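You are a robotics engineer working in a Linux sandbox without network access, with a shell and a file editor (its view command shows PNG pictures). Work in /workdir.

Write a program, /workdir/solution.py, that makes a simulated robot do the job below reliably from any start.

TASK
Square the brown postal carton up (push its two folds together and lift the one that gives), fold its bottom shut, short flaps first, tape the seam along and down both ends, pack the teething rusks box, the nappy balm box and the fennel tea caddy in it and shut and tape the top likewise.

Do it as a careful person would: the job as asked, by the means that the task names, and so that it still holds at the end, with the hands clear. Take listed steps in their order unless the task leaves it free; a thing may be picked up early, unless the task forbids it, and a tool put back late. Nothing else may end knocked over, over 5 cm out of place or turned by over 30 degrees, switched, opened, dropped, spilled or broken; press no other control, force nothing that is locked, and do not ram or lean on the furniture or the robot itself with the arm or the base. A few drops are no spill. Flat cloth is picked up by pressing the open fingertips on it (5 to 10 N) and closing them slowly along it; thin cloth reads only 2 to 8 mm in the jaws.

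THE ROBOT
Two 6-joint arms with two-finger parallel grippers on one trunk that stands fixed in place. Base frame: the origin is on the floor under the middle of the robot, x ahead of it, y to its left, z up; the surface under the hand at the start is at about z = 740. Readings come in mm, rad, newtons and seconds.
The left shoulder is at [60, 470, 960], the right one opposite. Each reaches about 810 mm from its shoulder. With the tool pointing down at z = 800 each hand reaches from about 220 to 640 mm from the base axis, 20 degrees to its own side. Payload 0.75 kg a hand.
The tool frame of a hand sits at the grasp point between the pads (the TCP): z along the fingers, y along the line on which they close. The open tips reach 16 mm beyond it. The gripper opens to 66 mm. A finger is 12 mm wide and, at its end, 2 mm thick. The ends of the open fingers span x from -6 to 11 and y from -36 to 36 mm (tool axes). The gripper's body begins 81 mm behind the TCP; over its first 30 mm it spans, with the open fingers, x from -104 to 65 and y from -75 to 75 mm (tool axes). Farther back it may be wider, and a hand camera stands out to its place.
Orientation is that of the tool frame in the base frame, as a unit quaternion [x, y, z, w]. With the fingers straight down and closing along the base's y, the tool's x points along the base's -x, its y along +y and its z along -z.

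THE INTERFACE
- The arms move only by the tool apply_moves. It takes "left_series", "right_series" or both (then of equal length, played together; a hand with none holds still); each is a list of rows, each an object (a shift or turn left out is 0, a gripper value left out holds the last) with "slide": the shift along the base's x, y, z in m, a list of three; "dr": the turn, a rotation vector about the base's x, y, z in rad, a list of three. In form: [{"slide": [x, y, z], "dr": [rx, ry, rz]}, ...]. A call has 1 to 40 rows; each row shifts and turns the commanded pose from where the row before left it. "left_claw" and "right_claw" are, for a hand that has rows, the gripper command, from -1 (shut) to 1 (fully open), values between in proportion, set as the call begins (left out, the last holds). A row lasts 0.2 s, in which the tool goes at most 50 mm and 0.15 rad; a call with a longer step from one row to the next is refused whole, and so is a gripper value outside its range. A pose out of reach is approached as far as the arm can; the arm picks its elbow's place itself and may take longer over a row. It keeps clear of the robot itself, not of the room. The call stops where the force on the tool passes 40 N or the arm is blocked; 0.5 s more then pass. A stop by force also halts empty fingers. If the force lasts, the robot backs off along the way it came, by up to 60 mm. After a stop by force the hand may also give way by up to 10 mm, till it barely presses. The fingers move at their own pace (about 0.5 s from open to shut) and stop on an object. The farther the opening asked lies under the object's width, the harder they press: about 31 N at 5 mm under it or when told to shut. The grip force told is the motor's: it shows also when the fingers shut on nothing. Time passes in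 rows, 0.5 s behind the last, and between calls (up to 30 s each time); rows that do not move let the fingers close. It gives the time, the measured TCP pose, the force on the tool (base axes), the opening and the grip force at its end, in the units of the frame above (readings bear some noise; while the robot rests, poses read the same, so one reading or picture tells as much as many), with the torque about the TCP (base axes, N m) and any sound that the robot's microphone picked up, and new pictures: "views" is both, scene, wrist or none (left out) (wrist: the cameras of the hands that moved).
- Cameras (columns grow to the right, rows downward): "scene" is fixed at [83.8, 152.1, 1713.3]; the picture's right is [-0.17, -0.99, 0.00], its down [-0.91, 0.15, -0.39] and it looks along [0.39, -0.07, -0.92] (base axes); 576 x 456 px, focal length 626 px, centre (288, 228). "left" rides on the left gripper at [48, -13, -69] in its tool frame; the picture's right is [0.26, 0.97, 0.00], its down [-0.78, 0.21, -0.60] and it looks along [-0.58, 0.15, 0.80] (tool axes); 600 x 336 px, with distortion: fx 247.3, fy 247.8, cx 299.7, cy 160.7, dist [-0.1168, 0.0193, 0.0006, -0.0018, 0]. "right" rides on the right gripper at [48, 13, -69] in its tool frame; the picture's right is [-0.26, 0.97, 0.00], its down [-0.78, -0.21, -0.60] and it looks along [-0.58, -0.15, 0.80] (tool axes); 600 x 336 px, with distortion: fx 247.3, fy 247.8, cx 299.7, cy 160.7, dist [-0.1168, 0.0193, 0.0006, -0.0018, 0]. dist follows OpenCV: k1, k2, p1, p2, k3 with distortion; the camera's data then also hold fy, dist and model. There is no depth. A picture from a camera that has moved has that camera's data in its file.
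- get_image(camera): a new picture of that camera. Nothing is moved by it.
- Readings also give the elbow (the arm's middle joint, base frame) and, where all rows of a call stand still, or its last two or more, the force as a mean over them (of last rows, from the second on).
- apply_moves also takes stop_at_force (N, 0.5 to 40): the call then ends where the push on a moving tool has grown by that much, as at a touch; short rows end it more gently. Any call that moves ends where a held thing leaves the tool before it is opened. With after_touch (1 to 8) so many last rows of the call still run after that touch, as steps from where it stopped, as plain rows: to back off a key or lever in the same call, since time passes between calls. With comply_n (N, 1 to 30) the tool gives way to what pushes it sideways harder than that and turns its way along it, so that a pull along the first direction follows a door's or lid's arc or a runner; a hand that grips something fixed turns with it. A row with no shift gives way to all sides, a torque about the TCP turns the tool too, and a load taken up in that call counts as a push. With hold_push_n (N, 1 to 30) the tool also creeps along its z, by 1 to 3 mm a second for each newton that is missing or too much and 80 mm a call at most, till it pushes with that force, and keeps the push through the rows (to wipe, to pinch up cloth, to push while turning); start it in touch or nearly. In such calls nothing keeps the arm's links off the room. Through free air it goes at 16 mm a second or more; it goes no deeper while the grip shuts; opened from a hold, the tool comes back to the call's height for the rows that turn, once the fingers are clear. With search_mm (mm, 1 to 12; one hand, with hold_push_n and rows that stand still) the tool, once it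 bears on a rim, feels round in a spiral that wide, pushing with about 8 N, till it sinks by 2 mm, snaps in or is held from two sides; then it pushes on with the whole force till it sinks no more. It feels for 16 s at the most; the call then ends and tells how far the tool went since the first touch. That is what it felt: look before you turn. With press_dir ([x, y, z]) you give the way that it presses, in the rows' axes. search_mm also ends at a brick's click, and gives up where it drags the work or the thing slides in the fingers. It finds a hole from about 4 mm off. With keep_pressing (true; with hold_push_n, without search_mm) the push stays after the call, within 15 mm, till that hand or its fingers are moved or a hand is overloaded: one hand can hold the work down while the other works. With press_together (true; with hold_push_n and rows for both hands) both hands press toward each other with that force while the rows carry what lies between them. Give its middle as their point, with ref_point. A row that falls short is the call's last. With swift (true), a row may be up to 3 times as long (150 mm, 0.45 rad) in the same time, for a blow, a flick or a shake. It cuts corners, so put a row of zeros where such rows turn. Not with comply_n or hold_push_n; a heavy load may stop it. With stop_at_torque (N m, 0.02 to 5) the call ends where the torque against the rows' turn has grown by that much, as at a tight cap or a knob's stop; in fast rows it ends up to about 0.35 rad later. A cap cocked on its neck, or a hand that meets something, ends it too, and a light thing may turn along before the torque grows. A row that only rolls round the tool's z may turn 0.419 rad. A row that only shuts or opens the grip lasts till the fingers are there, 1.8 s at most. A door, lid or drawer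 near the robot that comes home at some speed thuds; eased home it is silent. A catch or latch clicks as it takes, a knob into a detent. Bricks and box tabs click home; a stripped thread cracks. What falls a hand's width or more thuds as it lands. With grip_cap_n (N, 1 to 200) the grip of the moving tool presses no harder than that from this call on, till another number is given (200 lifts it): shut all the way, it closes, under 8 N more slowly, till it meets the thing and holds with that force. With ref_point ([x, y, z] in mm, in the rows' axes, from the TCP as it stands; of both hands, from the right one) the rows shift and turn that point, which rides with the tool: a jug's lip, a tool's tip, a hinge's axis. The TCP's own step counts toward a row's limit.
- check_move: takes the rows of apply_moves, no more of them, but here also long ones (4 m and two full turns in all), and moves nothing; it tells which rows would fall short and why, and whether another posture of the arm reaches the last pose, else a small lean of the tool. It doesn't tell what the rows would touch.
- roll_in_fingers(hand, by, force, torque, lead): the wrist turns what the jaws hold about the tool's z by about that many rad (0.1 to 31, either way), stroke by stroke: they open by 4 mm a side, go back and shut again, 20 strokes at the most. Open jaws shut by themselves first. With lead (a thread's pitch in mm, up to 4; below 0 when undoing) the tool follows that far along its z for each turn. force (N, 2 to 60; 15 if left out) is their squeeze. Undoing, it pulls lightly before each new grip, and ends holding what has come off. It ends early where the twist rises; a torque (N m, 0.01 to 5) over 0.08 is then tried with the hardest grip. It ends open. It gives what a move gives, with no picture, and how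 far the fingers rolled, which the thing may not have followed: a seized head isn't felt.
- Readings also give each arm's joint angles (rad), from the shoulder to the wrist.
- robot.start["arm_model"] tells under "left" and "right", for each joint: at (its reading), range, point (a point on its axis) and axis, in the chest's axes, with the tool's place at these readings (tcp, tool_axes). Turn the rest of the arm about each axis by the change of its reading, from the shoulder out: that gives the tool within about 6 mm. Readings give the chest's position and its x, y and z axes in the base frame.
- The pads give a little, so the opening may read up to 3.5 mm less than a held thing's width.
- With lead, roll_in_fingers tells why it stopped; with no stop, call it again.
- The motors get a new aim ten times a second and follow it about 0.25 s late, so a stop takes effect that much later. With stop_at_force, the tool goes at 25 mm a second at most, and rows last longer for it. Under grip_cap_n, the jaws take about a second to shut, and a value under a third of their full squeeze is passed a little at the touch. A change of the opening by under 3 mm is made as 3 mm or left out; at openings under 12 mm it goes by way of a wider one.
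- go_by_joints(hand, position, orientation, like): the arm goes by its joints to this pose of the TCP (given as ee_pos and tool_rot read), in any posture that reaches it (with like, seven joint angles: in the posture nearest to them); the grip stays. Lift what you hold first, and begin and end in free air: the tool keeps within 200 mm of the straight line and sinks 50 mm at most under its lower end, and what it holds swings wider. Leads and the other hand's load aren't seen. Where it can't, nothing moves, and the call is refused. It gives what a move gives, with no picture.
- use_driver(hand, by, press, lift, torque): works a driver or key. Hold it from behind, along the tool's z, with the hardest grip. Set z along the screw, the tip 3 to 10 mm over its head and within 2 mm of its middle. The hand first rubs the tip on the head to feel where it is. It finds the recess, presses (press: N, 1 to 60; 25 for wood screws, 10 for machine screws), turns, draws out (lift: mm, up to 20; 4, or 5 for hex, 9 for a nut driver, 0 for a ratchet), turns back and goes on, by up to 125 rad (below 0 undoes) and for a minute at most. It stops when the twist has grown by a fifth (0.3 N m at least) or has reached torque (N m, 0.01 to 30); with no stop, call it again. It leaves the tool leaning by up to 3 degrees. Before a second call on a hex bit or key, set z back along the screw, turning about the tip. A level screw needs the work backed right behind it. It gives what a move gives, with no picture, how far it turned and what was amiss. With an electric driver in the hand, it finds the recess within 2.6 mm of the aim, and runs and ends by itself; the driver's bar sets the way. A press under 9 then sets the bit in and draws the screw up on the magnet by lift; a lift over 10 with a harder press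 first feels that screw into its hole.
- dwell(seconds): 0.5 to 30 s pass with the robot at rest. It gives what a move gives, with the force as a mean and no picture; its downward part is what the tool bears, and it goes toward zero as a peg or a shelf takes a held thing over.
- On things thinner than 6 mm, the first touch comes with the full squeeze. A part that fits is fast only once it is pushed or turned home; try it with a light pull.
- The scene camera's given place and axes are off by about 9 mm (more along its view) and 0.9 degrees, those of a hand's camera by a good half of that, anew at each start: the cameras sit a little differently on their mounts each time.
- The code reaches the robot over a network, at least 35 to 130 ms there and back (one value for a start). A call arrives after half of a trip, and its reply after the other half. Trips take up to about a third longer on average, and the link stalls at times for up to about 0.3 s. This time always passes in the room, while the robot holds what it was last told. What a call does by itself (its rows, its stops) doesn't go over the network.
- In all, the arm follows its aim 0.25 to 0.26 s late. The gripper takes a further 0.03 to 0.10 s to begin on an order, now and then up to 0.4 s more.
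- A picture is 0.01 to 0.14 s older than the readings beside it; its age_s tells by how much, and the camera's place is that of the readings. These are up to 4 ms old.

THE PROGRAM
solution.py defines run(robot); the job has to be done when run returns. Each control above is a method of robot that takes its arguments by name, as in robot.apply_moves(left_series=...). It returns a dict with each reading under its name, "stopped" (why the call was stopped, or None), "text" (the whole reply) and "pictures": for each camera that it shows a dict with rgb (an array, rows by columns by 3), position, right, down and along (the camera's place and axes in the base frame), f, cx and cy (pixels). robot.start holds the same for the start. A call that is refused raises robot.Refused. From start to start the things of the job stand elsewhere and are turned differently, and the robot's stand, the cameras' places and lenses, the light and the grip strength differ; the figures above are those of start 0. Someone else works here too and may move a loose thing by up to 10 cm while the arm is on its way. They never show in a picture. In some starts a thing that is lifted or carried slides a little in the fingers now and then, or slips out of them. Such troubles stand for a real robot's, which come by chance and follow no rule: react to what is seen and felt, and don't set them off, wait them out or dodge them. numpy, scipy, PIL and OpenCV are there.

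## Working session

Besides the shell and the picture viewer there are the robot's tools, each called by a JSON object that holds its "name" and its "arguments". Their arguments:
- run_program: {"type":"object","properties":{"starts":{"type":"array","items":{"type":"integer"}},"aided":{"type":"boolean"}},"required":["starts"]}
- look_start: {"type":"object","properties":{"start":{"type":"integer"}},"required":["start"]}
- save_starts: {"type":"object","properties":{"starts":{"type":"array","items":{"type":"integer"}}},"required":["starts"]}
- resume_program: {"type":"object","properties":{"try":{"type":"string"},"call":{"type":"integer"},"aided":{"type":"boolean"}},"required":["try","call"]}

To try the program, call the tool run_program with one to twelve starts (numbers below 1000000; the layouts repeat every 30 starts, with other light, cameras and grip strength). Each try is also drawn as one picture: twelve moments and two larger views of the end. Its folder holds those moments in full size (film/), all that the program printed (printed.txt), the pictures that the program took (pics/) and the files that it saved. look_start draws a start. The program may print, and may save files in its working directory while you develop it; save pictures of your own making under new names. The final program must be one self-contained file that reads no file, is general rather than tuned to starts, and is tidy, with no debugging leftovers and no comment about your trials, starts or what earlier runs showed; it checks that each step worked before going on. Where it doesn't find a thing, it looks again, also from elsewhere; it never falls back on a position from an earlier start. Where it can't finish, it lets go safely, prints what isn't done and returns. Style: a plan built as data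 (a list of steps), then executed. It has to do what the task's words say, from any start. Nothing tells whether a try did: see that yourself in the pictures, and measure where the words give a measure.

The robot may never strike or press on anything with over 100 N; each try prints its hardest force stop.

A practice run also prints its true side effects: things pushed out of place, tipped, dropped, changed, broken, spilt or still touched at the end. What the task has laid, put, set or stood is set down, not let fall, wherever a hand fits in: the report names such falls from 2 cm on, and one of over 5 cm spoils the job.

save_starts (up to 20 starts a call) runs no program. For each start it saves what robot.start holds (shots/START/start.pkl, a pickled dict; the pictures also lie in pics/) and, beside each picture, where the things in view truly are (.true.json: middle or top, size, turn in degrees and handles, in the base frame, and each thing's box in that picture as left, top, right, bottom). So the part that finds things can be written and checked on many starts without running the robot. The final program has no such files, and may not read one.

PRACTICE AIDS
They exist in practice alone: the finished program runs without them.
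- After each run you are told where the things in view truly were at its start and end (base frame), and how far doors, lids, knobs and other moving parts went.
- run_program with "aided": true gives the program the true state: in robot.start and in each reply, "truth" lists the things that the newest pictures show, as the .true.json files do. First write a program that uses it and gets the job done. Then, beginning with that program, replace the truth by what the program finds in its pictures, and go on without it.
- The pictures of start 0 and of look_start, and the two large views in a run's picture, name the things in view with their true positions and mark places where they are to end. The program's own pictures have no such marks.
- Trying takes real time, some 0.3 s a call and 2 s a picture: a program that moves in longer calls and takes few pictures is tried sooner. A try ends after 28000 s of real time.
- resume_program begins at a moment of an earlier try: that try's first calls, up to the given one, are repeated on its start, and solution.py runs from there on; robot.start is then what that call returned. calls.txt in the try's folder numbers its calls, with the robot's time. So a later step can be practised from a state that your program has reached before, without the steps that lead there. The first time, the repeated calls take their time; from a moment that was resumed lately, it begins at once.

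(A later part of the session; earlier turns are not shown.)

```bash
cd /workdir; tail -60 runs/137_start57/log.txt | cut -c1-200; grep -n "^6[01][0-9] \|^62[0-6] " runs/137_start57/moves.txt; cat runs/137_start57/checks.txt | head -30; sed -n 200,260p dev/ov.py; grep -n "class Job" -A95 dev/f/g_carton.py
```

```text
861 T [18 11 66] (-1.5, -8) > [44 -2 11] p57 e [1 -2 4] M-0.6 w25 tw12/13 D272 rip, rip
865 T [-12 11 66] (-1.5, -8) > [17 -3 11] p56 e [0 -2 4] M-0.5 w25 tw12/14 D259 rip
869 T [-42 11 66] (-1.5, -8) > [-13 1 11] p56 e [-1 -3 5] M-0.7 w25 tw12/14 D247 rip, rip
873 T [-72 11 66] (-1.5, -8) > [-40 3 12] p56 e [-1 -3 4] M-0.5 w25 tw12/14 D238 rip
!! joints right [148 -102 1039] [75 -23 146 171 16 -12] [76 -24 146 175 16 -15]
877 T [-102 11 66] (-1.5, -8) > [-71 2 11] p56 e [0 -2 4] M-0.6 w25 tw12/14 D232 rip, rip
!! joints right [140 -102 1039] [77 -24 146 175 14 -17] [78 -24 147 183 16 -22]
881 T [-132 11 66] (-1.5, -8) > [-71 4 11] p56 e [-1 -4 4] M-0.6 w25 tw12/14 D231
TROUBLE the roller doesn't get along the seam
!! joints right [110 -102 1039] [77 -24 146 175 14 -17] [88 -25 147 214 19 -49]
!! joints right [43 -297 1103] [77 -26 147 174 13 -16] [189 -59 151 107 -114 63]
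886 STOP stopped in row 36 (right hand): the force on the tool passed its limit at 42 N (the readin
897 tape gun [440 -387 14] err [-0.9 1.6 0.3] roll 0 0 (0, 769.0, 769.0)
903 carton 3 upright [298 -108 -2 88 90 90 90 95] err [-2.7 2.5 -0.2] [0 0 0 2 -3] 3.9s
906 carton 3 upright [298 -108 -2 88 90 90 90 95] err [-2.4 3.1 -0.2] [0 0 0 2 -3] 3.2s
909 carton 3 upright [298 -108 -2 88 90 90 90 95] err [-2.1 3.5 -0.2] [0 0 0 2 -3] 3.2s
912 carton 3 upright [298 -108 -2 88 90 90 90 95] err [-1.8 3.9 -0.2] [0 0 0 2 -3] 3.0s
915 carton 3 upright [298 -108 -2 88 90 89 90 95] err [-1.6 4.2 -0.2] [0 0 0 2 -3] 3.0s
===== 24 tape_seam call 915 t1603
918 tape gun [440 -387 14] err [-0.8 0.7 0.1]
921 tape gun [440 -387 14] err [0.3 0.4 -0.2]
923 tape gun [440 -387 14] err [-1.1 0.4 -0.1]
925 tape gun [440 -387 14] err [-1.2 0.7 -0. ]
932 T [160 50 56] (0, 0) > [158 -98 52] p57 e [-1 -3 2] M0.2 w22 tw0/-1 D320
936 T [160 40 56] > [163 10 40] p57 e [-2 -3 2] M0.2 w22 tw0/-1 D354
940 T [158 -44 58] > [159 3 -47] p59 e [-1 -2 2] M0.2 w22 tw0/-1 D332
944 T [150 -46 58] > [150 2 -50] p59 e [-2 -1 2] M0.2 w22 tw0/-1 D324
948 T [135 -46 77] (-3, 0) > [135 3 -48] p78 e [-3 0 2] M-0.5 w22 tw0/3 D380
952 T [135 -46 77] (-3.5, 0) > [134 4 -47] p78 e [-1 0 1] M-0.5 w23 tw2/6 D385
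956 T [135 -46 77] (-3.5, 0) > [134 3 -49] p78 e [-1 -1 2] M-0.6 w24 tw5/9 D390
960 T [135 -46 77] (-3.5, 0) > [133 2 -51] p79 e [0 -1 2] M-0.6 w24 tw8/11 D391
964 T [135 -46 77] (-3.5, 0) > [134 1 -51] p79 e [-1 -1 2] M-0.6 w25 tw10/13 D394
968 T [135 -46 77] (-3.5, 0) > [134 3 -51] p79 e [0 -3 2] M-0.6 w26 tw12/15 D395 rip
972 T [135 -28 77] (-5.5, 0) > [135 3 -36] p78 e [-1 -2 2] M-0.8 w28 tw12/21 D400 rip
976 T [135 -6 75] (-5.5, 0) > [135 5 -13] p76 e [-2 -4 2] M-0.8 w28 tw12/21 D399 rip
980 T [132 20 66] > [142 12 7] p66 e [-2 -11 4] M0.3 w22 tw12/0 D363
984 T [108 20 66] > [128 7 11] p64 e [-2 -4 4] M-0.1 w22 tw12/0 D343
988 T [102 11 66] (-1.5, -8) > [108 8 12] p62 e [-1 0 2] M-0.5 w24 tw12/9 D333 rip
992 T [78 11 66] (-1.5, -8) > [102 1 13] p57 e [-3 -2 2] M-0.6 w25 tw12/13 D313
1000 T [48 11 66] (-1.5, -8) > [74 -3 12] p57 e [-1 0 3] M-0.7 w25 tw12/13 D293 rip, rip
1004 T [18 11 66] (-1.5, -8) > [45 0 12] p57 e [-1 -2 3] M-0.7 w25 tw12/13 D278 rip
1008 T [-12 11 66] (-1.5, -8) > [16 1 11] p57 e [-2 -3 4] M-0.7 w25 tw12/13 D263 rip, rip
1012 T [-42 11 66] (-1.5, -8) > [-16 1 11] p57 e [0 -3 7] M-0.7 w25 tw12/13 D251 rip
1016 T [-72 11 66] (-1.5, -8) > [-46 1 11] p56 e [2 -1 6] M-0.6 w25 tw12/14 D242 rip, rip
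!! joints right [147 -102 1040] [76 -24 145 175 13 -15] [77 -24 145 179 13 -19]
1020 T [-102 11 66] (-1.5, -8) > [-70 0 11] p56 e [1 -1 4] M-0.8 w26 tw12/15 D235 rip
!! joints right [139 -102 1040] [77 -24 145 176 13 -17] [79 -24 146 189 13 -28]
1024 T [-132 11 66] (-1.5, -8) > [-74 2 11] p56 e [0 -3 5] M-0.6 w26 tw12/15 D234
TROUBLE the roller doesn't get along the seam
!! joints right [109 -101 1040] [77 -24 146 174 13 -16] [88 -25 146 220 17 -55]
!! joints right [42 -296 1104] [78 -26 147 175 12 -16] [188 -59 150 108 -113 62]
1028 HEARD snap
1029 STOP stopped in row 28 (right hand): the force on the tool passed its limit at 51 N (the readin
1040 tape gun [437 -378 20] err [-0.5 2.1 -0.3] roll 0 0 (0, 769.0, 769.0)
1046 carton 3 upright [298 -107 -2 88 90 90 90 95] err [-2.6 2.5 -0.3] [0 0 0 2 -3] 3.6s
1049 carton 3 upright [298 -107 -2 88 90 89 90 95] err [-2.4 3. -0.3] [0 0 0 2 -3] 3.1s
1052 carton 3 upright [298 -107 -2 88 90 89 90 95] err [-2. 3.4 -0.3] [0 0 0 2 -3] 3.0s
1055 carton 3 upright [298 -107 -2 88 90 89 90 95] err [-1.7 3.8 -0.3] [0 0 0 2 -3] 2.8s
1058 carton 3 upright [298 -107 -2 88 90 89 90 95] err [-1.5 4. -0.3] [0 0 0 2 -3] 2.9s
===== END
36:600 r [95 -116 953] e[1.1 1. 2.5] 1.4 F[2 2 2] w21.8
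37:604 r [95 -119 950] e[0.3 1.3 1.6] 1.1 F[-1 0 4] w21.8
38:608 r [109 -119 953] e[6.1 0.7 3.1] 4.0 F[-4 0 4] w27.2
39:612 r [111 -116 939] e[10.2 1.5 2.7] 4.9 F[-7 -6 4] w27.5
40:618 r [131 -192 944] e[-60.2 111.6 -157.7] 34.1 F[3 6 -15] w27.5
41:619 r [360 -309 873] e[-65.8 111.2 -154.5] 36.9 F[-6 0 6] w21.8
42:621 r [393 -410 759] e[3.8 0.5 3.7] 1.1 F[2 -2 3] w19.7
43:622 r [393 -410 759] e[3.7 0.5 3.5] 1.1 F[1 1 3] w52.7
44:623 r [392 -410 889] e[3.4 0.3 3.6] 1.2 F[2 1 -6] w52.7
45:626 l [366 -23 858] e[2.3 -4.1 9.1] 1.2 F[2 -3 -5] w65.6
46:626 r [393 -410 890] e[4.4 -0.1 4.4] 0.8 F[8 0 -2] w52.7
tape_seam|the tape gun isn't to be seen|1|4.9 0.3 64.9 65.6 88.0 90.0 90.0 92.0 92.0
tape_seam|the tape gun's handle isn't in the fingers|1|4.8 1.3 64.9 21.8 88.0 90.0 90.0 92.0 92.0
tape_seam|the tape gun's handle isn't in the fingers|1|4.9 4.5 64.9 21.8 88.0 90.0 90.0 92.0 92.0
tape_seam|the tape parted on the way|1|4.9 4.5 64.9 21.8 88.0 90.0 90.0 92.0 92.0
tape_seam|the tape gun's handle isn't in the fingers|1|4.8 4.4 64.9 21.8 88.0 90.0 90.0 92.0 92.0
tape_seam|the tape gun isn't to be seen in the hand|1|4.9 4.1 64.9 21.8 88.0 90.0 90.0 92.0 92.0
tape_seam|the tape parted on the way|1|4.9 4.1 64.9 21.8 88.0 89.5 89.5 92.0 92.0
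tape_seam|the tape gun's handle isn't in the fingers|1|4.9 3.7 64.9 21.8 88.0 89.5 89.5 92.0 92.0
tape_seam|the tape gun isn't to be seen in the hand|1|5.0 3.4 64.9 21.8 88.0 89.5 89.5 92.0 92.0
tape_seam|the tape parted on the way|1|5.0 3.4 64.9 21.8 88.0 89.5 89.5 92.0 92.0
tape_seam|the tape gun's handle isn't in the fingers|1|4.8 1.2 64.9 21.8 88.0 89.5 89.5 92.0 92.0
tape_seam|the tape gun isn't to be seen in the hand|1|5.0 1.3 64.9 21.8 88.0 89.5 89.5 92.0 92.0
tape_seam|the tape parted on the way|1|5.0 1.3 64.9 21.8 88.0 89.5 89.5 92.0 92.0
tape_seam|the tape gun's handle isn't in the fingers|1|5.0 1.7 64.9 21.8 88.0 89.5 89.5 92.0 92.0
tape_seam|the tape gun isn't to be seen in the hand|1|5.0 1.7 64.9 21.8 88.0 89.5 89.5 92.0 92.0
tape_seam|the tape parted on the way|1|5.0 1.7 64.9 21.8 88.0 89.5 89.5 92.0 92.0
tape_seam|the tape gun's handle isn't in the fingers|1|5.0 2.4 64.9 22.4 88.0 89.5 89.5 92.0 92.0
tape_seam|the tape gun isn't to be seen in the hand|1|5.0 2.0 64.9 22.4 88.0 89.5 89.5 92.0 92.0
tape_seam|the tape doesn't take on the far end|1|5.0 2.0 64.9 22.4 88.0 89.5 89.5 92.0 92.0
tape_seam|the tape parted on the way|1|5.0 2.0 64.9 22.4 88.0 89.5 89.5 92.0 92.0
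tape_seam|the tape gun's handle isn't in the fingers|1|5.0 2.4 64.9 23.5 88.0 89.5 89.5 92.0 92.0
tape_seam|the tape gun isn't to be seen in the hand|1|5.0 2.2 64.9 23.5 88.0 89.5 89.5 92.0 92.0
tape_seam|the tape doesn't take on the far end|1|5.0 2.2 64.9 23.5 88.0 89.5 89.5 92.0 92.0
tape_seam|the tape parted on the way|1|5.0 2.2 64.9 23.5 88.0 89.5 89.5 92.0 92.0
tape_seam|the tape gun's handle isn't in the fingers|1|5.0 2.5 64.9 23.8 88.0 89.5 89.5 92.0 92.0
tape_seam|the tape gun isn't to be seen in the hand|1|5.1 2.3 64.9 23.8 88.0 89.5 89.5 92.0 92.0
tape_seam|the tape doesn't take on the far end|1|5.1 2.3 64.9 23.8 88.0 89.5 89.5 92.0 92.0
tape_seam|the tape parted on the way|1|5.1 2.3 64.9 23.8 88.0 89.5 89.5 92.0 92.0
tape_seam|the tape gun's handle isn't in the fingers|1|5.0 1.9 64.9 24.5 88.0 89.5 89.5 92.0 92.0
tape_seam|the tape gun isn't to be seen in the hand|1|5.1 1.9 64.9 24.5 88.0 89.5 89.5 92.0 92.0
    if a.robot.n != n: log(n, 'UNWIND', h.name, I(np.degrees(q)), I(np.degrees(h.angles)), h.pose.position - h.goal.position)
Arms.unwind = a_unw
def flip_test(job, x, y, yaw, turn):
    arms = job.arms; arms.swing(right=CLEAR['right']); gun = job.gun_place = GUN._replace(x=x, y=y, yaw=yaw, level=859)
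    global TABLE
    TABLE += 90
    try:
        path = raising(gun, np.zeros(6)); arms.swing(right=path[0]); arms.go(speed=12, turn=0.06, right=path[1:])
        job.gun_slip = vec(0, turn, 0, 0, 0, 0); lay_gun_down(job)
    finally: TABLE -= 90
    log('FLIP', x, y, yaw, turn, I(np.degrees(arms.right.angles)))
    arms.swing(right=CLEAR['right']); log('AFTER', I(np.degrees(arms.right.angles)), arms.right.miss())
if CFG.get('flips'):
    PLAN[CFG['until'] + 1:] = [Step('flip', flip_test, tuple(map(float, g.split(',')))) for g in CFG['flips'].split('/')]; CFG['until'] = 99
if CFG.get('grips'):
    PLAN[CFG['first']:] = [Step('grip', grip_test, tuple(map(float, g.split(',')))) for g in CFG['grips'].split('/')]; ATTEMPTS = 1
if CFG.get('slips'):
    CFG['slips'] = int(CFG['slips']); PLAN[CFG['first']:] = [Step('slip', slip_test)] * abs(CFG['slips']); ATTEMPTS = 2
if CFG.get('drops'):
    PLAN[CFG['first']:] = [Step('drop', drop_test), Step('tidy', tidy_gun)] * CFG['drops']; ATTEMPTS = 2
PLAN[:] = [logged(i, s) if i >= CFG.get('first', 0) else s._replace(action=lambda *a: None, place=None) for i, s in enumerate(PLAN)]
_check = check
def check(condition, complaint):
    j = CFG.get('job')
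    if j:
        with open('checks.txt', 'a') as f: f.write('%s|%s|%d|%s\n' % (CFG.get('now'), complaint, bool(condition), ' '.join('%.1f' % v for v in [np.linalg.norm(h.miss()) for h in j.arms.hands.values()] + [h.opening for h in j.arms.hands.values()] + list(j.carton[4:]))))
    _check(condition, complaint)
_job2 = Job.__init__
def j_init2(job, robot): _job2(job, robot); CFG['job'] = job
Job.__init__ = j_init2
_run = run
def run(robot):
    try: _run(Rec(robot)); log('===== END')
    except Exception as x: log('FAILED', repr(x), [(f.name, f.lineno) for f in traceback.extract_tb(x.__traceback__)[-4:]])
8:class Job:
9-    def __init__(self, robot):
10-        self.arms = Arms(robot)
11-        self.eyes = Eyes(robot, self.arms)
12-        self.carton = Carton("lying", 400, 30, -90, 2)
13-        self.mishaps = Trouble, robot.Refused
14-        self.attempt, self.might_be = 0, []
15-        self.carried = self.gun_place = self.gun_slip = None
16-        self.brought, self.gun_astray = set(), False
17-
18-    def look(self, *expected, cameras=()):
19-        self.carton = self.eyes.carton(expected or [self.carton], cameras)
20-        return self.carton
21-
22-    def stays(self, *expected, cameras=()):
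23-        """Looks whether the carton is still where it was."""
24-        before = self.carton
25-        return is_near(self.look(*expected, cameras=cameras), *before[1:4], 15, 6)
26-
27-    def approach(self, move, site=Carton.site, **paths):
28-        """Brings the hands up to the carton and looks from there, anew if it has moved."""
29-        for _ in range(3):
30-            move(site(self.carton), **paths)
31-            if self.stays(cameras=HANDS):
32-                return site(self.carton)
33-        raise Trouble("the carton doesn't stay put")
34-
35-    def stand_clear(self):
36-        self.arms.swing(**CLEAR)
37-
38-    def take_stock(self):
39-        """After a mishap the carton may rest another way, and its walls and flaps may stand at any angle."""
40-        def variants(carton):
41-            if carton.stance == "lying":
42-                return [carton._replace(opening=angle) for angle in (2, 15, 30, 50, 70, 88)]
43-            return [carton._replace(left=angle, right=angle) for angle in (-25, 0, 20, 50, 88)]
44-
45-        self.arms.grip(left=OPEN, right=OPEN)
46-        self.arms.swing(**both(lambda side: Pose(vec(360, 240 * side - 50, 1060), axes_zx(-Z, side * Y))))
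47-        others = [variant for carton in (self.carton, *self.might_be) for variant in variants(carton)]
48-        carton = self.look(self.carton, *others, cameras=HANDS)
49-        for flap in Carton._fields[-4:] if carton.stance != "lying" else ():
50-            others = [carton._replace(**{flap: angle}) for angle in (-15, 20, 55, 90)]
51-            carton = self.look(carton, *others, cameras=HANDS)
52-
53-    def put_back(self):
54-        """Returns what is still in the fingers to where it came from."""
55-        for _ in range(3):
56-            self.arms.wait(1)
57-            if self.carried and self.arms.hands[self.carried.hand].opening > 10:
58-                with suppress(*self.mishaps):
59-                    self.carried.put_back()
60-        self.carried = None
61-
62-    def let_go(self):
63-        """Eases off, draws the fingers back and takes the hands away."""
64-        hands = self.arms.hands
65-        self.arms.left.holds = self.arms.right.holds = False
66-        self.arms.right.load = Load()
67-        self.arms.go(speed=4, **{name: hand.goal._replace(force=ZERO) for name, hand in hands.items()})
68-        self.arms.grip(**{name: max(hand.opening, 40) for name, hand in hands.items()})
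69-        backed = {name: moved(hand.goal, 10 * Z - 40 * hand.goal.axes[:, 2]) for name, hand in hands.items()}
70-        self.arms.fly(speed=12, **{name: [pose, in_reach(name, moved(pose, max(0, 1090 - pose.position[2]) * Z), 200)]
71-                                   for name, pose in backed.items()})
72-
73-
74-def survey(job):
75-    """Finds the flat carton. The hands' cameras then view it two ways, which shows how cameras and joints sit."""
76-    job.stand_clear()
77-    job.eyes.calibrate()
78-    job.look()
79-    job.approach(job.arms.fly, **both(lambda side: Pose(vec(85 - 225 * side, -10, 270), axes_zx(-Z, -side * X))))
80-    job.approach(job.arms.fly, **both(lambda side: Pose(vec(85 - 155 * side, -130, 240), rot(Z, 90) @ DOWN)))
81-
82-
83-# ---------------------------------------------------------------- squaring up
84-
85-FLAT_PLACE, SQUARING_PLACE = (315, 20, -90), (410, -60, -90)
86-
87-
88-def drag_into_reach(job):
89-    """Draws the flat carton clear of the other things, with the fingertips pressed on it."""
90-    arms, depth = job.arms, dict.fromkeys(HANDS, 0)
91-
92-    def press(side, above=0, force=0):
93-        height = (9.7 + depth["left"] if side > 0 else 13.7 + depth["right"]) + above
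94-        return tip_at(vec(85 - 135 * side, -28, height), axes_zx(-Z, -Y), -force * Z)
95-
96-    if job.carton.opening > 12 or is_near(job.carton, *FLAT_PLACE, 20, 6):
97-        return
98-    arms.grip(left=0, right=0)
99-    site = job.approach(arms.fly, **both(press, [70]))
100-    arms.fly(site, **both(press, [20]))
101-    depth = arms.touch(site, **both(press))
102-    goal = Carton("lying", *FLAT_PLACE, 2)
103-    frames = [between(site, goal.site(), t) for t in np.linspace(0, 1, 6)]
```

```bash
cd /workdir; head -120 runs/137_start57/log.txt | cut -c1-170
```

```text
===== 24 tape_seam call 490 t947
493 tape gun [447 -383 9] err [-2.1 1.3 -0.5]
496 tape gun [447 -383 9] err [-2.4 -0.4 -0.5]
498 tape gun [447 -383 9] err [-3.7 -0.8 -0.4]
500 tape gun [447 -383 9] err [-4.4 -0.9 -0.4]
507 T [160 50 56] (0, 0) > [159 -99 51] p57 e [-1 -3 2] M0.1 w22 tw0/-1 D489
511 T [160 40 56] > [160 8 39] p56 e [-1 -3 2] M0.1 w22 tw0/-0 D496
515 T [158 -44 58] > [156 4 -49] p59 e [0 -3 2] M0.1 w22 tw0/-0 D484
519 T [150 -46 58] > [150 2 -47] p59 e [0 -3 3] M0.2 w22 tw0/-0 D475
523 T [135 -46 77] (-3, 0) > [135 6 -47] p77 e [-2 -2 1] M-0.5 w22 tw0/3 D537
527 T [135 -46 77] (-3.5, 0) > [136 6 -47] p77 e [-3 -4 1] M-0.6 w24 tw2/7 D541
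531 T [135 -46 77] (-3.5, 0) > [133 7 -47] p78 e [1 -5 0] M-0.5 w24 tw5/9 D546
535 T [135 -46 77] (-3.5, 0) > [132 4 -49] p78 e [1 -4 0] M-0.6 w24 tw8/12 D546
539 T [135 -46 77] (-3.5, 0) > [135 5 -49] p78 e [-1 -5 1] M-0.6 w25 tw10/14 D549 rip
543 T [135 -28 77] (-5.5, 0) > [133 6 -34] p77 e [1 -5 -1] M-0.8 w27 tw10/19 D552 rip
547 T [135 -6 75] (-5.5, 0) > [136 8 -12] p75 e [-1 -5 -1] M-0.5 w27 tw10/19 D548 rip
551 T [132 20 66] > [139 8 13] p66 e [0 -7 3] M0.3 w22 tw10/0 D502
555 T [108 20 66] > [115 9 12] p66 e [0 -5 1] M0.2 w22 tw10/-0 D479
559 T [102 11 66] (-1.5, -8) > [104 7 10] p63 e [3 -5 0] M-0.5 w23 tw10/7 D471 rip
563 T [78 11 66] (-1.5, -8) > [89 1 11] p62 e [2 -5 0] M-0.4 w24 tw10/8 D450 rip
570 T [48 11 66] (-1.5, -8) > [62 1 11] p61 e [-1 -4 0] M-0.5 w24 tw10/8 D422 rip
574 T [18 11 66] (-1.5, -8) > [32 2 10] p61 e [3 -4 1] M-0.5 w24 tw10/9 D397 rip, rip
578 T [-12 11 66] (-1.5, -8) > [1 4 10] p61 e [2 -3 1] M-0.5 w24 tw10/9 D371 rip
582 T [-42 11 66] (-1.5, -8) > [-29 4 10] p61 e [2 -4 2] M-0.5 w24 tw10/9 D343 rip, rip
586 T [-72 11 66] (-1.5, -8) > [-56 1 10] p61 e [-1 -2 2] M-0.5 w24 tw10/9 D317 rip
590 T [-102 11 66] (-1.5, -8) > [-86 3 10] p61 e [0 -2 4] M-0.5 w24 tw10/9 D294 rip, rip
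594 T [-126 11 66] (-1.5, -8) > [-110 0 10] p61 e [0 -1 5] M-0.5 w24 tw10/9 D277 rip
599 T [-143 8 28] > [-137 -3 8] p28 e [0 0 1] M0.3 w22 tw10/-0 D150
!! joints right [93 -133 953] [81 -7 164 174 57 -63] [82 -5 164 175 59 -63]
603 T [-142 -11 28] > [-142 2 -11] p28 e [0 1 3] M0.3 w22 tw10/-0 D145
!! joints right [93 -133 953] [81 -6 163 174 59 -62] [82 -5 164 175 59 -63]
607 T [-142 -11 28] > [-143 0 -15] p28 e [1 1 3] M0.3 w22 tw10/-0 D141
611 T [-135 -11 28] (6, 0) > [-136 -4 -25] p32 e [2 -3 6] M1.0 w27 tw10/-18 D140 rip
TROUBLE the tape gun isn't to be seen in the hand
!! joints right [87 -136 938] [81 4 165 174 72 -76] [83 2 165 176 70 -72]
!! joints right [190 -320 1104] [51 -8 175 144 72 -64] [-18 -40 145 71 104 34]
619 HEARD snap
!! joints right [424 -436 1030] [-11 30 136 86 83 -47] [-24 16 106 66 102 29]
620 STOP stopped in row 20 (right hand): the force on the tool passed its limit at 40 N (the readin
631 tape gun [449 -391 12] err [-4.6 0.4 0.1] roll 0 0 (0, 769.0, 769.0)
637 carton 3 upright [389 -68 13 88 90 90 90 96] err [-6.2 0.6 -0.4] [0 -1 0 2 -4] 3.5s
640 carton 3 upright [389 -68 13 88 90 90 90 96] err [-5.9 1.1 -0.4] [0 -1 0 2 -4] 2.9s
643 carton 3 upright [389 -68 13 88 90 90 90 96] err [-5.8 1.5 -0.4] [0 -1 0 2 -4] 2.8s
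646 carton 3 upright [389 -68 13 88 90 90 90 96] err [-5.6 1.6 -0.4] [0 -1 0 2 -4] 2.7s
649 carton 3 upright [389 -68 13 88 90 90 90 96] err [-5.4 1.8 -0.4] [0 -1 0 2 -4] 2.7s
===== 24 tape_seam call 649 t1168
652 tape gun [449 -391 12] err [-3.2 1.1 0.2]
655 tape gun [449 -391 12] err [-2.6 -0.5 -0. ]
657 tape gun [449 -391 12] err [-4. -0.8 0.1]
659 tape gun [449 -391 12] err [-4.1 -0.4 0.1]
666 T [160 50 56] (0, 0) > [160 -86 48] p56 e [0 -2 2] M0.2 w22 tw0/-0 D485
673 tape gun [443 -384 10] err [-4.2 1.2 -0.2] roll 0 0 (0, 769.0, 769.0)
677 tape gun [443 -384 10] err [-3.9 1.2 -0.2]
680 tape gun [443 -384 10] err [-3.4 0.4 -0.4]
682 tape gun [443 -384 10] err [-4.7 0.1 -0.3]
684 tape gun [443 -384 10] err [-4.8 0.6 -0.2]
691 T [160 50 56] (0, 0) > [160 -100 53] p56 e [-1 -3 2] M0.2 w22 tw0/-0 D486
695 T [160 40 56] > [164 10 39] p56 e [-3 -4 1] M0.2 w22 tw0/-1 D497
699 T [158 -44 58] > [156 4 -49] p59 e [-2 -1 1] M0.2 w22 tw0/-1 D483
703 T [150 -46 58] > [156 1 -45] p58 e [-3 -1 0] M0.3 w22 tw0/-1 D477
707 T [135 -46 77] (-3, 0) > [135 7 -46] p83 e [-25 -3 1] M-0.1 w22 tw0/0 D537
711 T [135 -46 77] (-3.5, 0) > [134 7 -45] p87 e [-36 -3 0] M-0.1 w22 tw2/0 D541
715 T [135 -46 77] (-3.5, 0) > [134 6 -43] p89 e [-45 -2 1] M-0.2 w22 tw5/0 D542
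719 T [135 -46 77] (-3.5, 0) > [134 5 -43] p92 e [-53 -3 0] M-0.1 w22 tw8/0 D541
723 T [135 -46 77] (-3.5, 0) > [134 5 -41] p94 e [-60 -4 0] M-0.2 w22 tw10/0 D541
727 T [135 -46 77] (-3.5, 0) > [134 3 -39] p96 e [-69 -2 0] M-0.2 w22 tw12/0 D541
731 T [135 -46 77] (-3.5, 0) > [136 2 -38] p98 e [-78 -2 1] M-0.3 w22 tw15/0 D540
735 T [135 -46 77] (-3.5, 0) > [135 3 -34] p101 e [-84 -1 1] M-0.2 w22 tw18/0 D540
739 T [135 -46 77] (-3.5, 0) > [134 2 -31] p102 e [-88 -2 1] M-0.4 w22 tw20/-0 D540
TROUBLE the tape doesn't take on the far end
754 tape gun [438 -386 10] err [-5. 2.2 -0. ] roll 0 0 (0, 769.0, 769.0)
760 carton 3 upright [308 -93 6 88 90 89 90 96] err [-4.8 3.3 -0.6] [0 0 0 2 -4] 3.9s
763 carton 3 upright [308 -93 6 88 90 89 90 96] err [-4.5 3.3 -0.5] [0 0 0 2 -4] 3.0s
766 carton 3 upright [308 -93 6 88 90 89 90 96] err [-4.3 3.3 -0.4] [0 0 0 2 -4] 2.8s
769 carton 3 upright [308 -93 6 88 90 89 90 96] err [-4. 3.4 -0.4] [0 0 0 2 -4] 2.8s
772 carton 3 upright [308 -93 6 88 90 89 90 96] err [-3.6 3.5 -0.4] [0 0 0 2 -4] 2.8s
===== 24 tape_seam call 772 t1371
775 tape gun [438 -386 10] err [-2.1 2.2 -0.1]
778 tape gun [438 -386 10] err [-1.7 0.6 -0.3]
780 tape gun [438 -386 10] err [-3. 0.8 -0.2]
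782 tape gun [438 -386 10] err [-3.6 1. -0.1]
789 T [160 50 56] (0, 0) > [158 -97 54] p56 e [2 -4 2] M0.3 w22 tw0/-1 D371
793 T [160 40 56] > [159 10 37] p57 e [1 -2 2] M0.2 w22 tw0/-1 D393
797 T [158 -44 58] > [157 0 -47] p58 e [0 0 1] M0.2 w22 tw0/-1 D373
801 T [150 -46 58] > [148 2 -47] p59 e [1 -1 1] M0.2 w22 tw0/-1 D366
805 T [135 -46 77] (-3, 0) > [133 21 -47] p80 e [-3 -5 1] M-0.5 w22 tw0/2 D426
809 T [135 -46 77] (-3.5, 0) > [134 13 -47] p80 e [-2 -4 0] M-0.6 w23 tw2/5 D403
813 T [135 -46 77] (-3.5, 0) > [136 -1 -48] p78 e [-3 -2 1] M-0.6 w24 tw5/9 D384
817 T [135 -46 77] (-3.5, 0) > [135 -5 -49] p78 e [-1 -2 1] M-0.6 w24 tw8/11 D386
821 T [135 -46 77] (-3.5, 0) > [134 -3 -50] p79 e [0 -1 1] M-0.7 w25 tw10/13 D389
825 T [135 -46 77] (-3.5, 0) > [135 -1 -50] p79 e [-1 -2 1] M-0.7 w26 tw12/15 D393 rip
829 T [135 -28 77] (-5.5, 0) > [135 3 -35] p78 e [-1 -2 1] M-0.8 w28 tw12/21 D400 rip
833 T [135 -6 75] (-5.5, 0) > [136 3 -12] p76 e [-2 -3 1] M-0.7 w28 tw12/21 D398 rip
837 T [132 20 66] > [141 9 8] p66 e [-2 -8 4] M0.3 w22 tw12/0 D361
841 T [108 20 66] > [124 9 13] p65 e [-1 -5 4] M-0.1 w22 tw12/0 D342
845 T [102 11 66] (-1.5, -8) > [110 10 13] p61 e [0 -2 2] M-0.6 w24 tw12/9 D332 rip
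849 T [78 11 66] (-1.5, -8) > [106 1 13] p57 e [-3 -1 2] M-0.7 w25 tw12/13 D312
857 T [48 11 66] (-1.5, -8) > [76 -4 11] p57 e [1 1 4] M-0.7 w25 tw12/13 D293 rip
861 T [18 11 66] (-1.5, -8) > [44 -2 11] p57 e [1 -2 4] M-0.6 w25 tw12/13 D272 rip, rip
865 T [-12 11 66] (-1.5, -8) > [17 -3 11] p56 e [0 -2 4] M-0.5 w25 tw12/14 D259 rip
869 T [-42 11 66] (-1.5, -8) > [-13 1 11] p56 e [-1 -3 5] M-0.7 w25 tw12/14 D247 rip, rip
873 T [-72 11 66] (-1.5, -8) > [-40 3 12] p56 e [-1 -3 4] M-0.5 w25 tw12/14 D238 rip
!! joints right [148 -102 1039] [75 -23 146 171 16 -12] [76 -24 146 175 16 -15]
877 T [-102 11 66] (-1.5, -8) > [-71 2 11] p56 e [0 -2 4] M-0.6 w25 tw12/14 D232 rip, rip
!! joints right [140 -102 1039] [77 -24 146 175 14 -17] [78 -24 147 183 16 -22]
881 T [-132 11 66] (-1.5, -8) > [-71 4 11] p56 e [-1 -4 4] M-0.6 w25 tw12/14 D231
TROUBLE the roller doesn't get along the seam
!! joints right [110 -102 1039] [77 -24 146 175 14 -17] [88 -25 147 214 19 -49]
!! joints right [43 -297 1103] [77 -26 147 174 13 -16] [189 -59 151 107 -114 63]
886 STOP stopped in row 36 (right hand): the force on the tool passed its limit at 42 N (the readin
897 tape gun [440 -387 14] err [-0.9 1.6 0.3] roll 0 0 (0, 769.0, 769.0)
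903 carton 3 upright [298 -108 -2 88 90 90 90 95] err [-2.7 2.5 -0.2] [0 0 0 2 -3] 3.9s
906 carton 3 upright [298 -108 -2 88 90 90 90 95] err [-2.4 3.1 -0.2] [0 0 0 2 -3] 3.2s
909 carton 3 upright [298 -108 -2 88 90 90 90 95] err [-2.1 3.5 -0.2] [0 0 0 2 -3] 3.2s
912 carton 3 upright [298 -108 -2 88 90 90 90 95] err [-1.8 3.9 -0.2] [0 0 0 2 -3] 3.0s
915 carton 3 upright [298 -108 -2 88 90 89 90 95] err [-1.6 4.2 -0.2] [0 0 0 2 -3] 3.0s
===== 24 tape_seam call 915 t1603
918 tape gun [440 -387 14] err [-0.8 0.7 0.1]
921 tape gun [440 -387 14] err [0.3 0.4 -0.2]
923 tape gun [440 -387 14] err [-1.1 0.4 -0.1]
```

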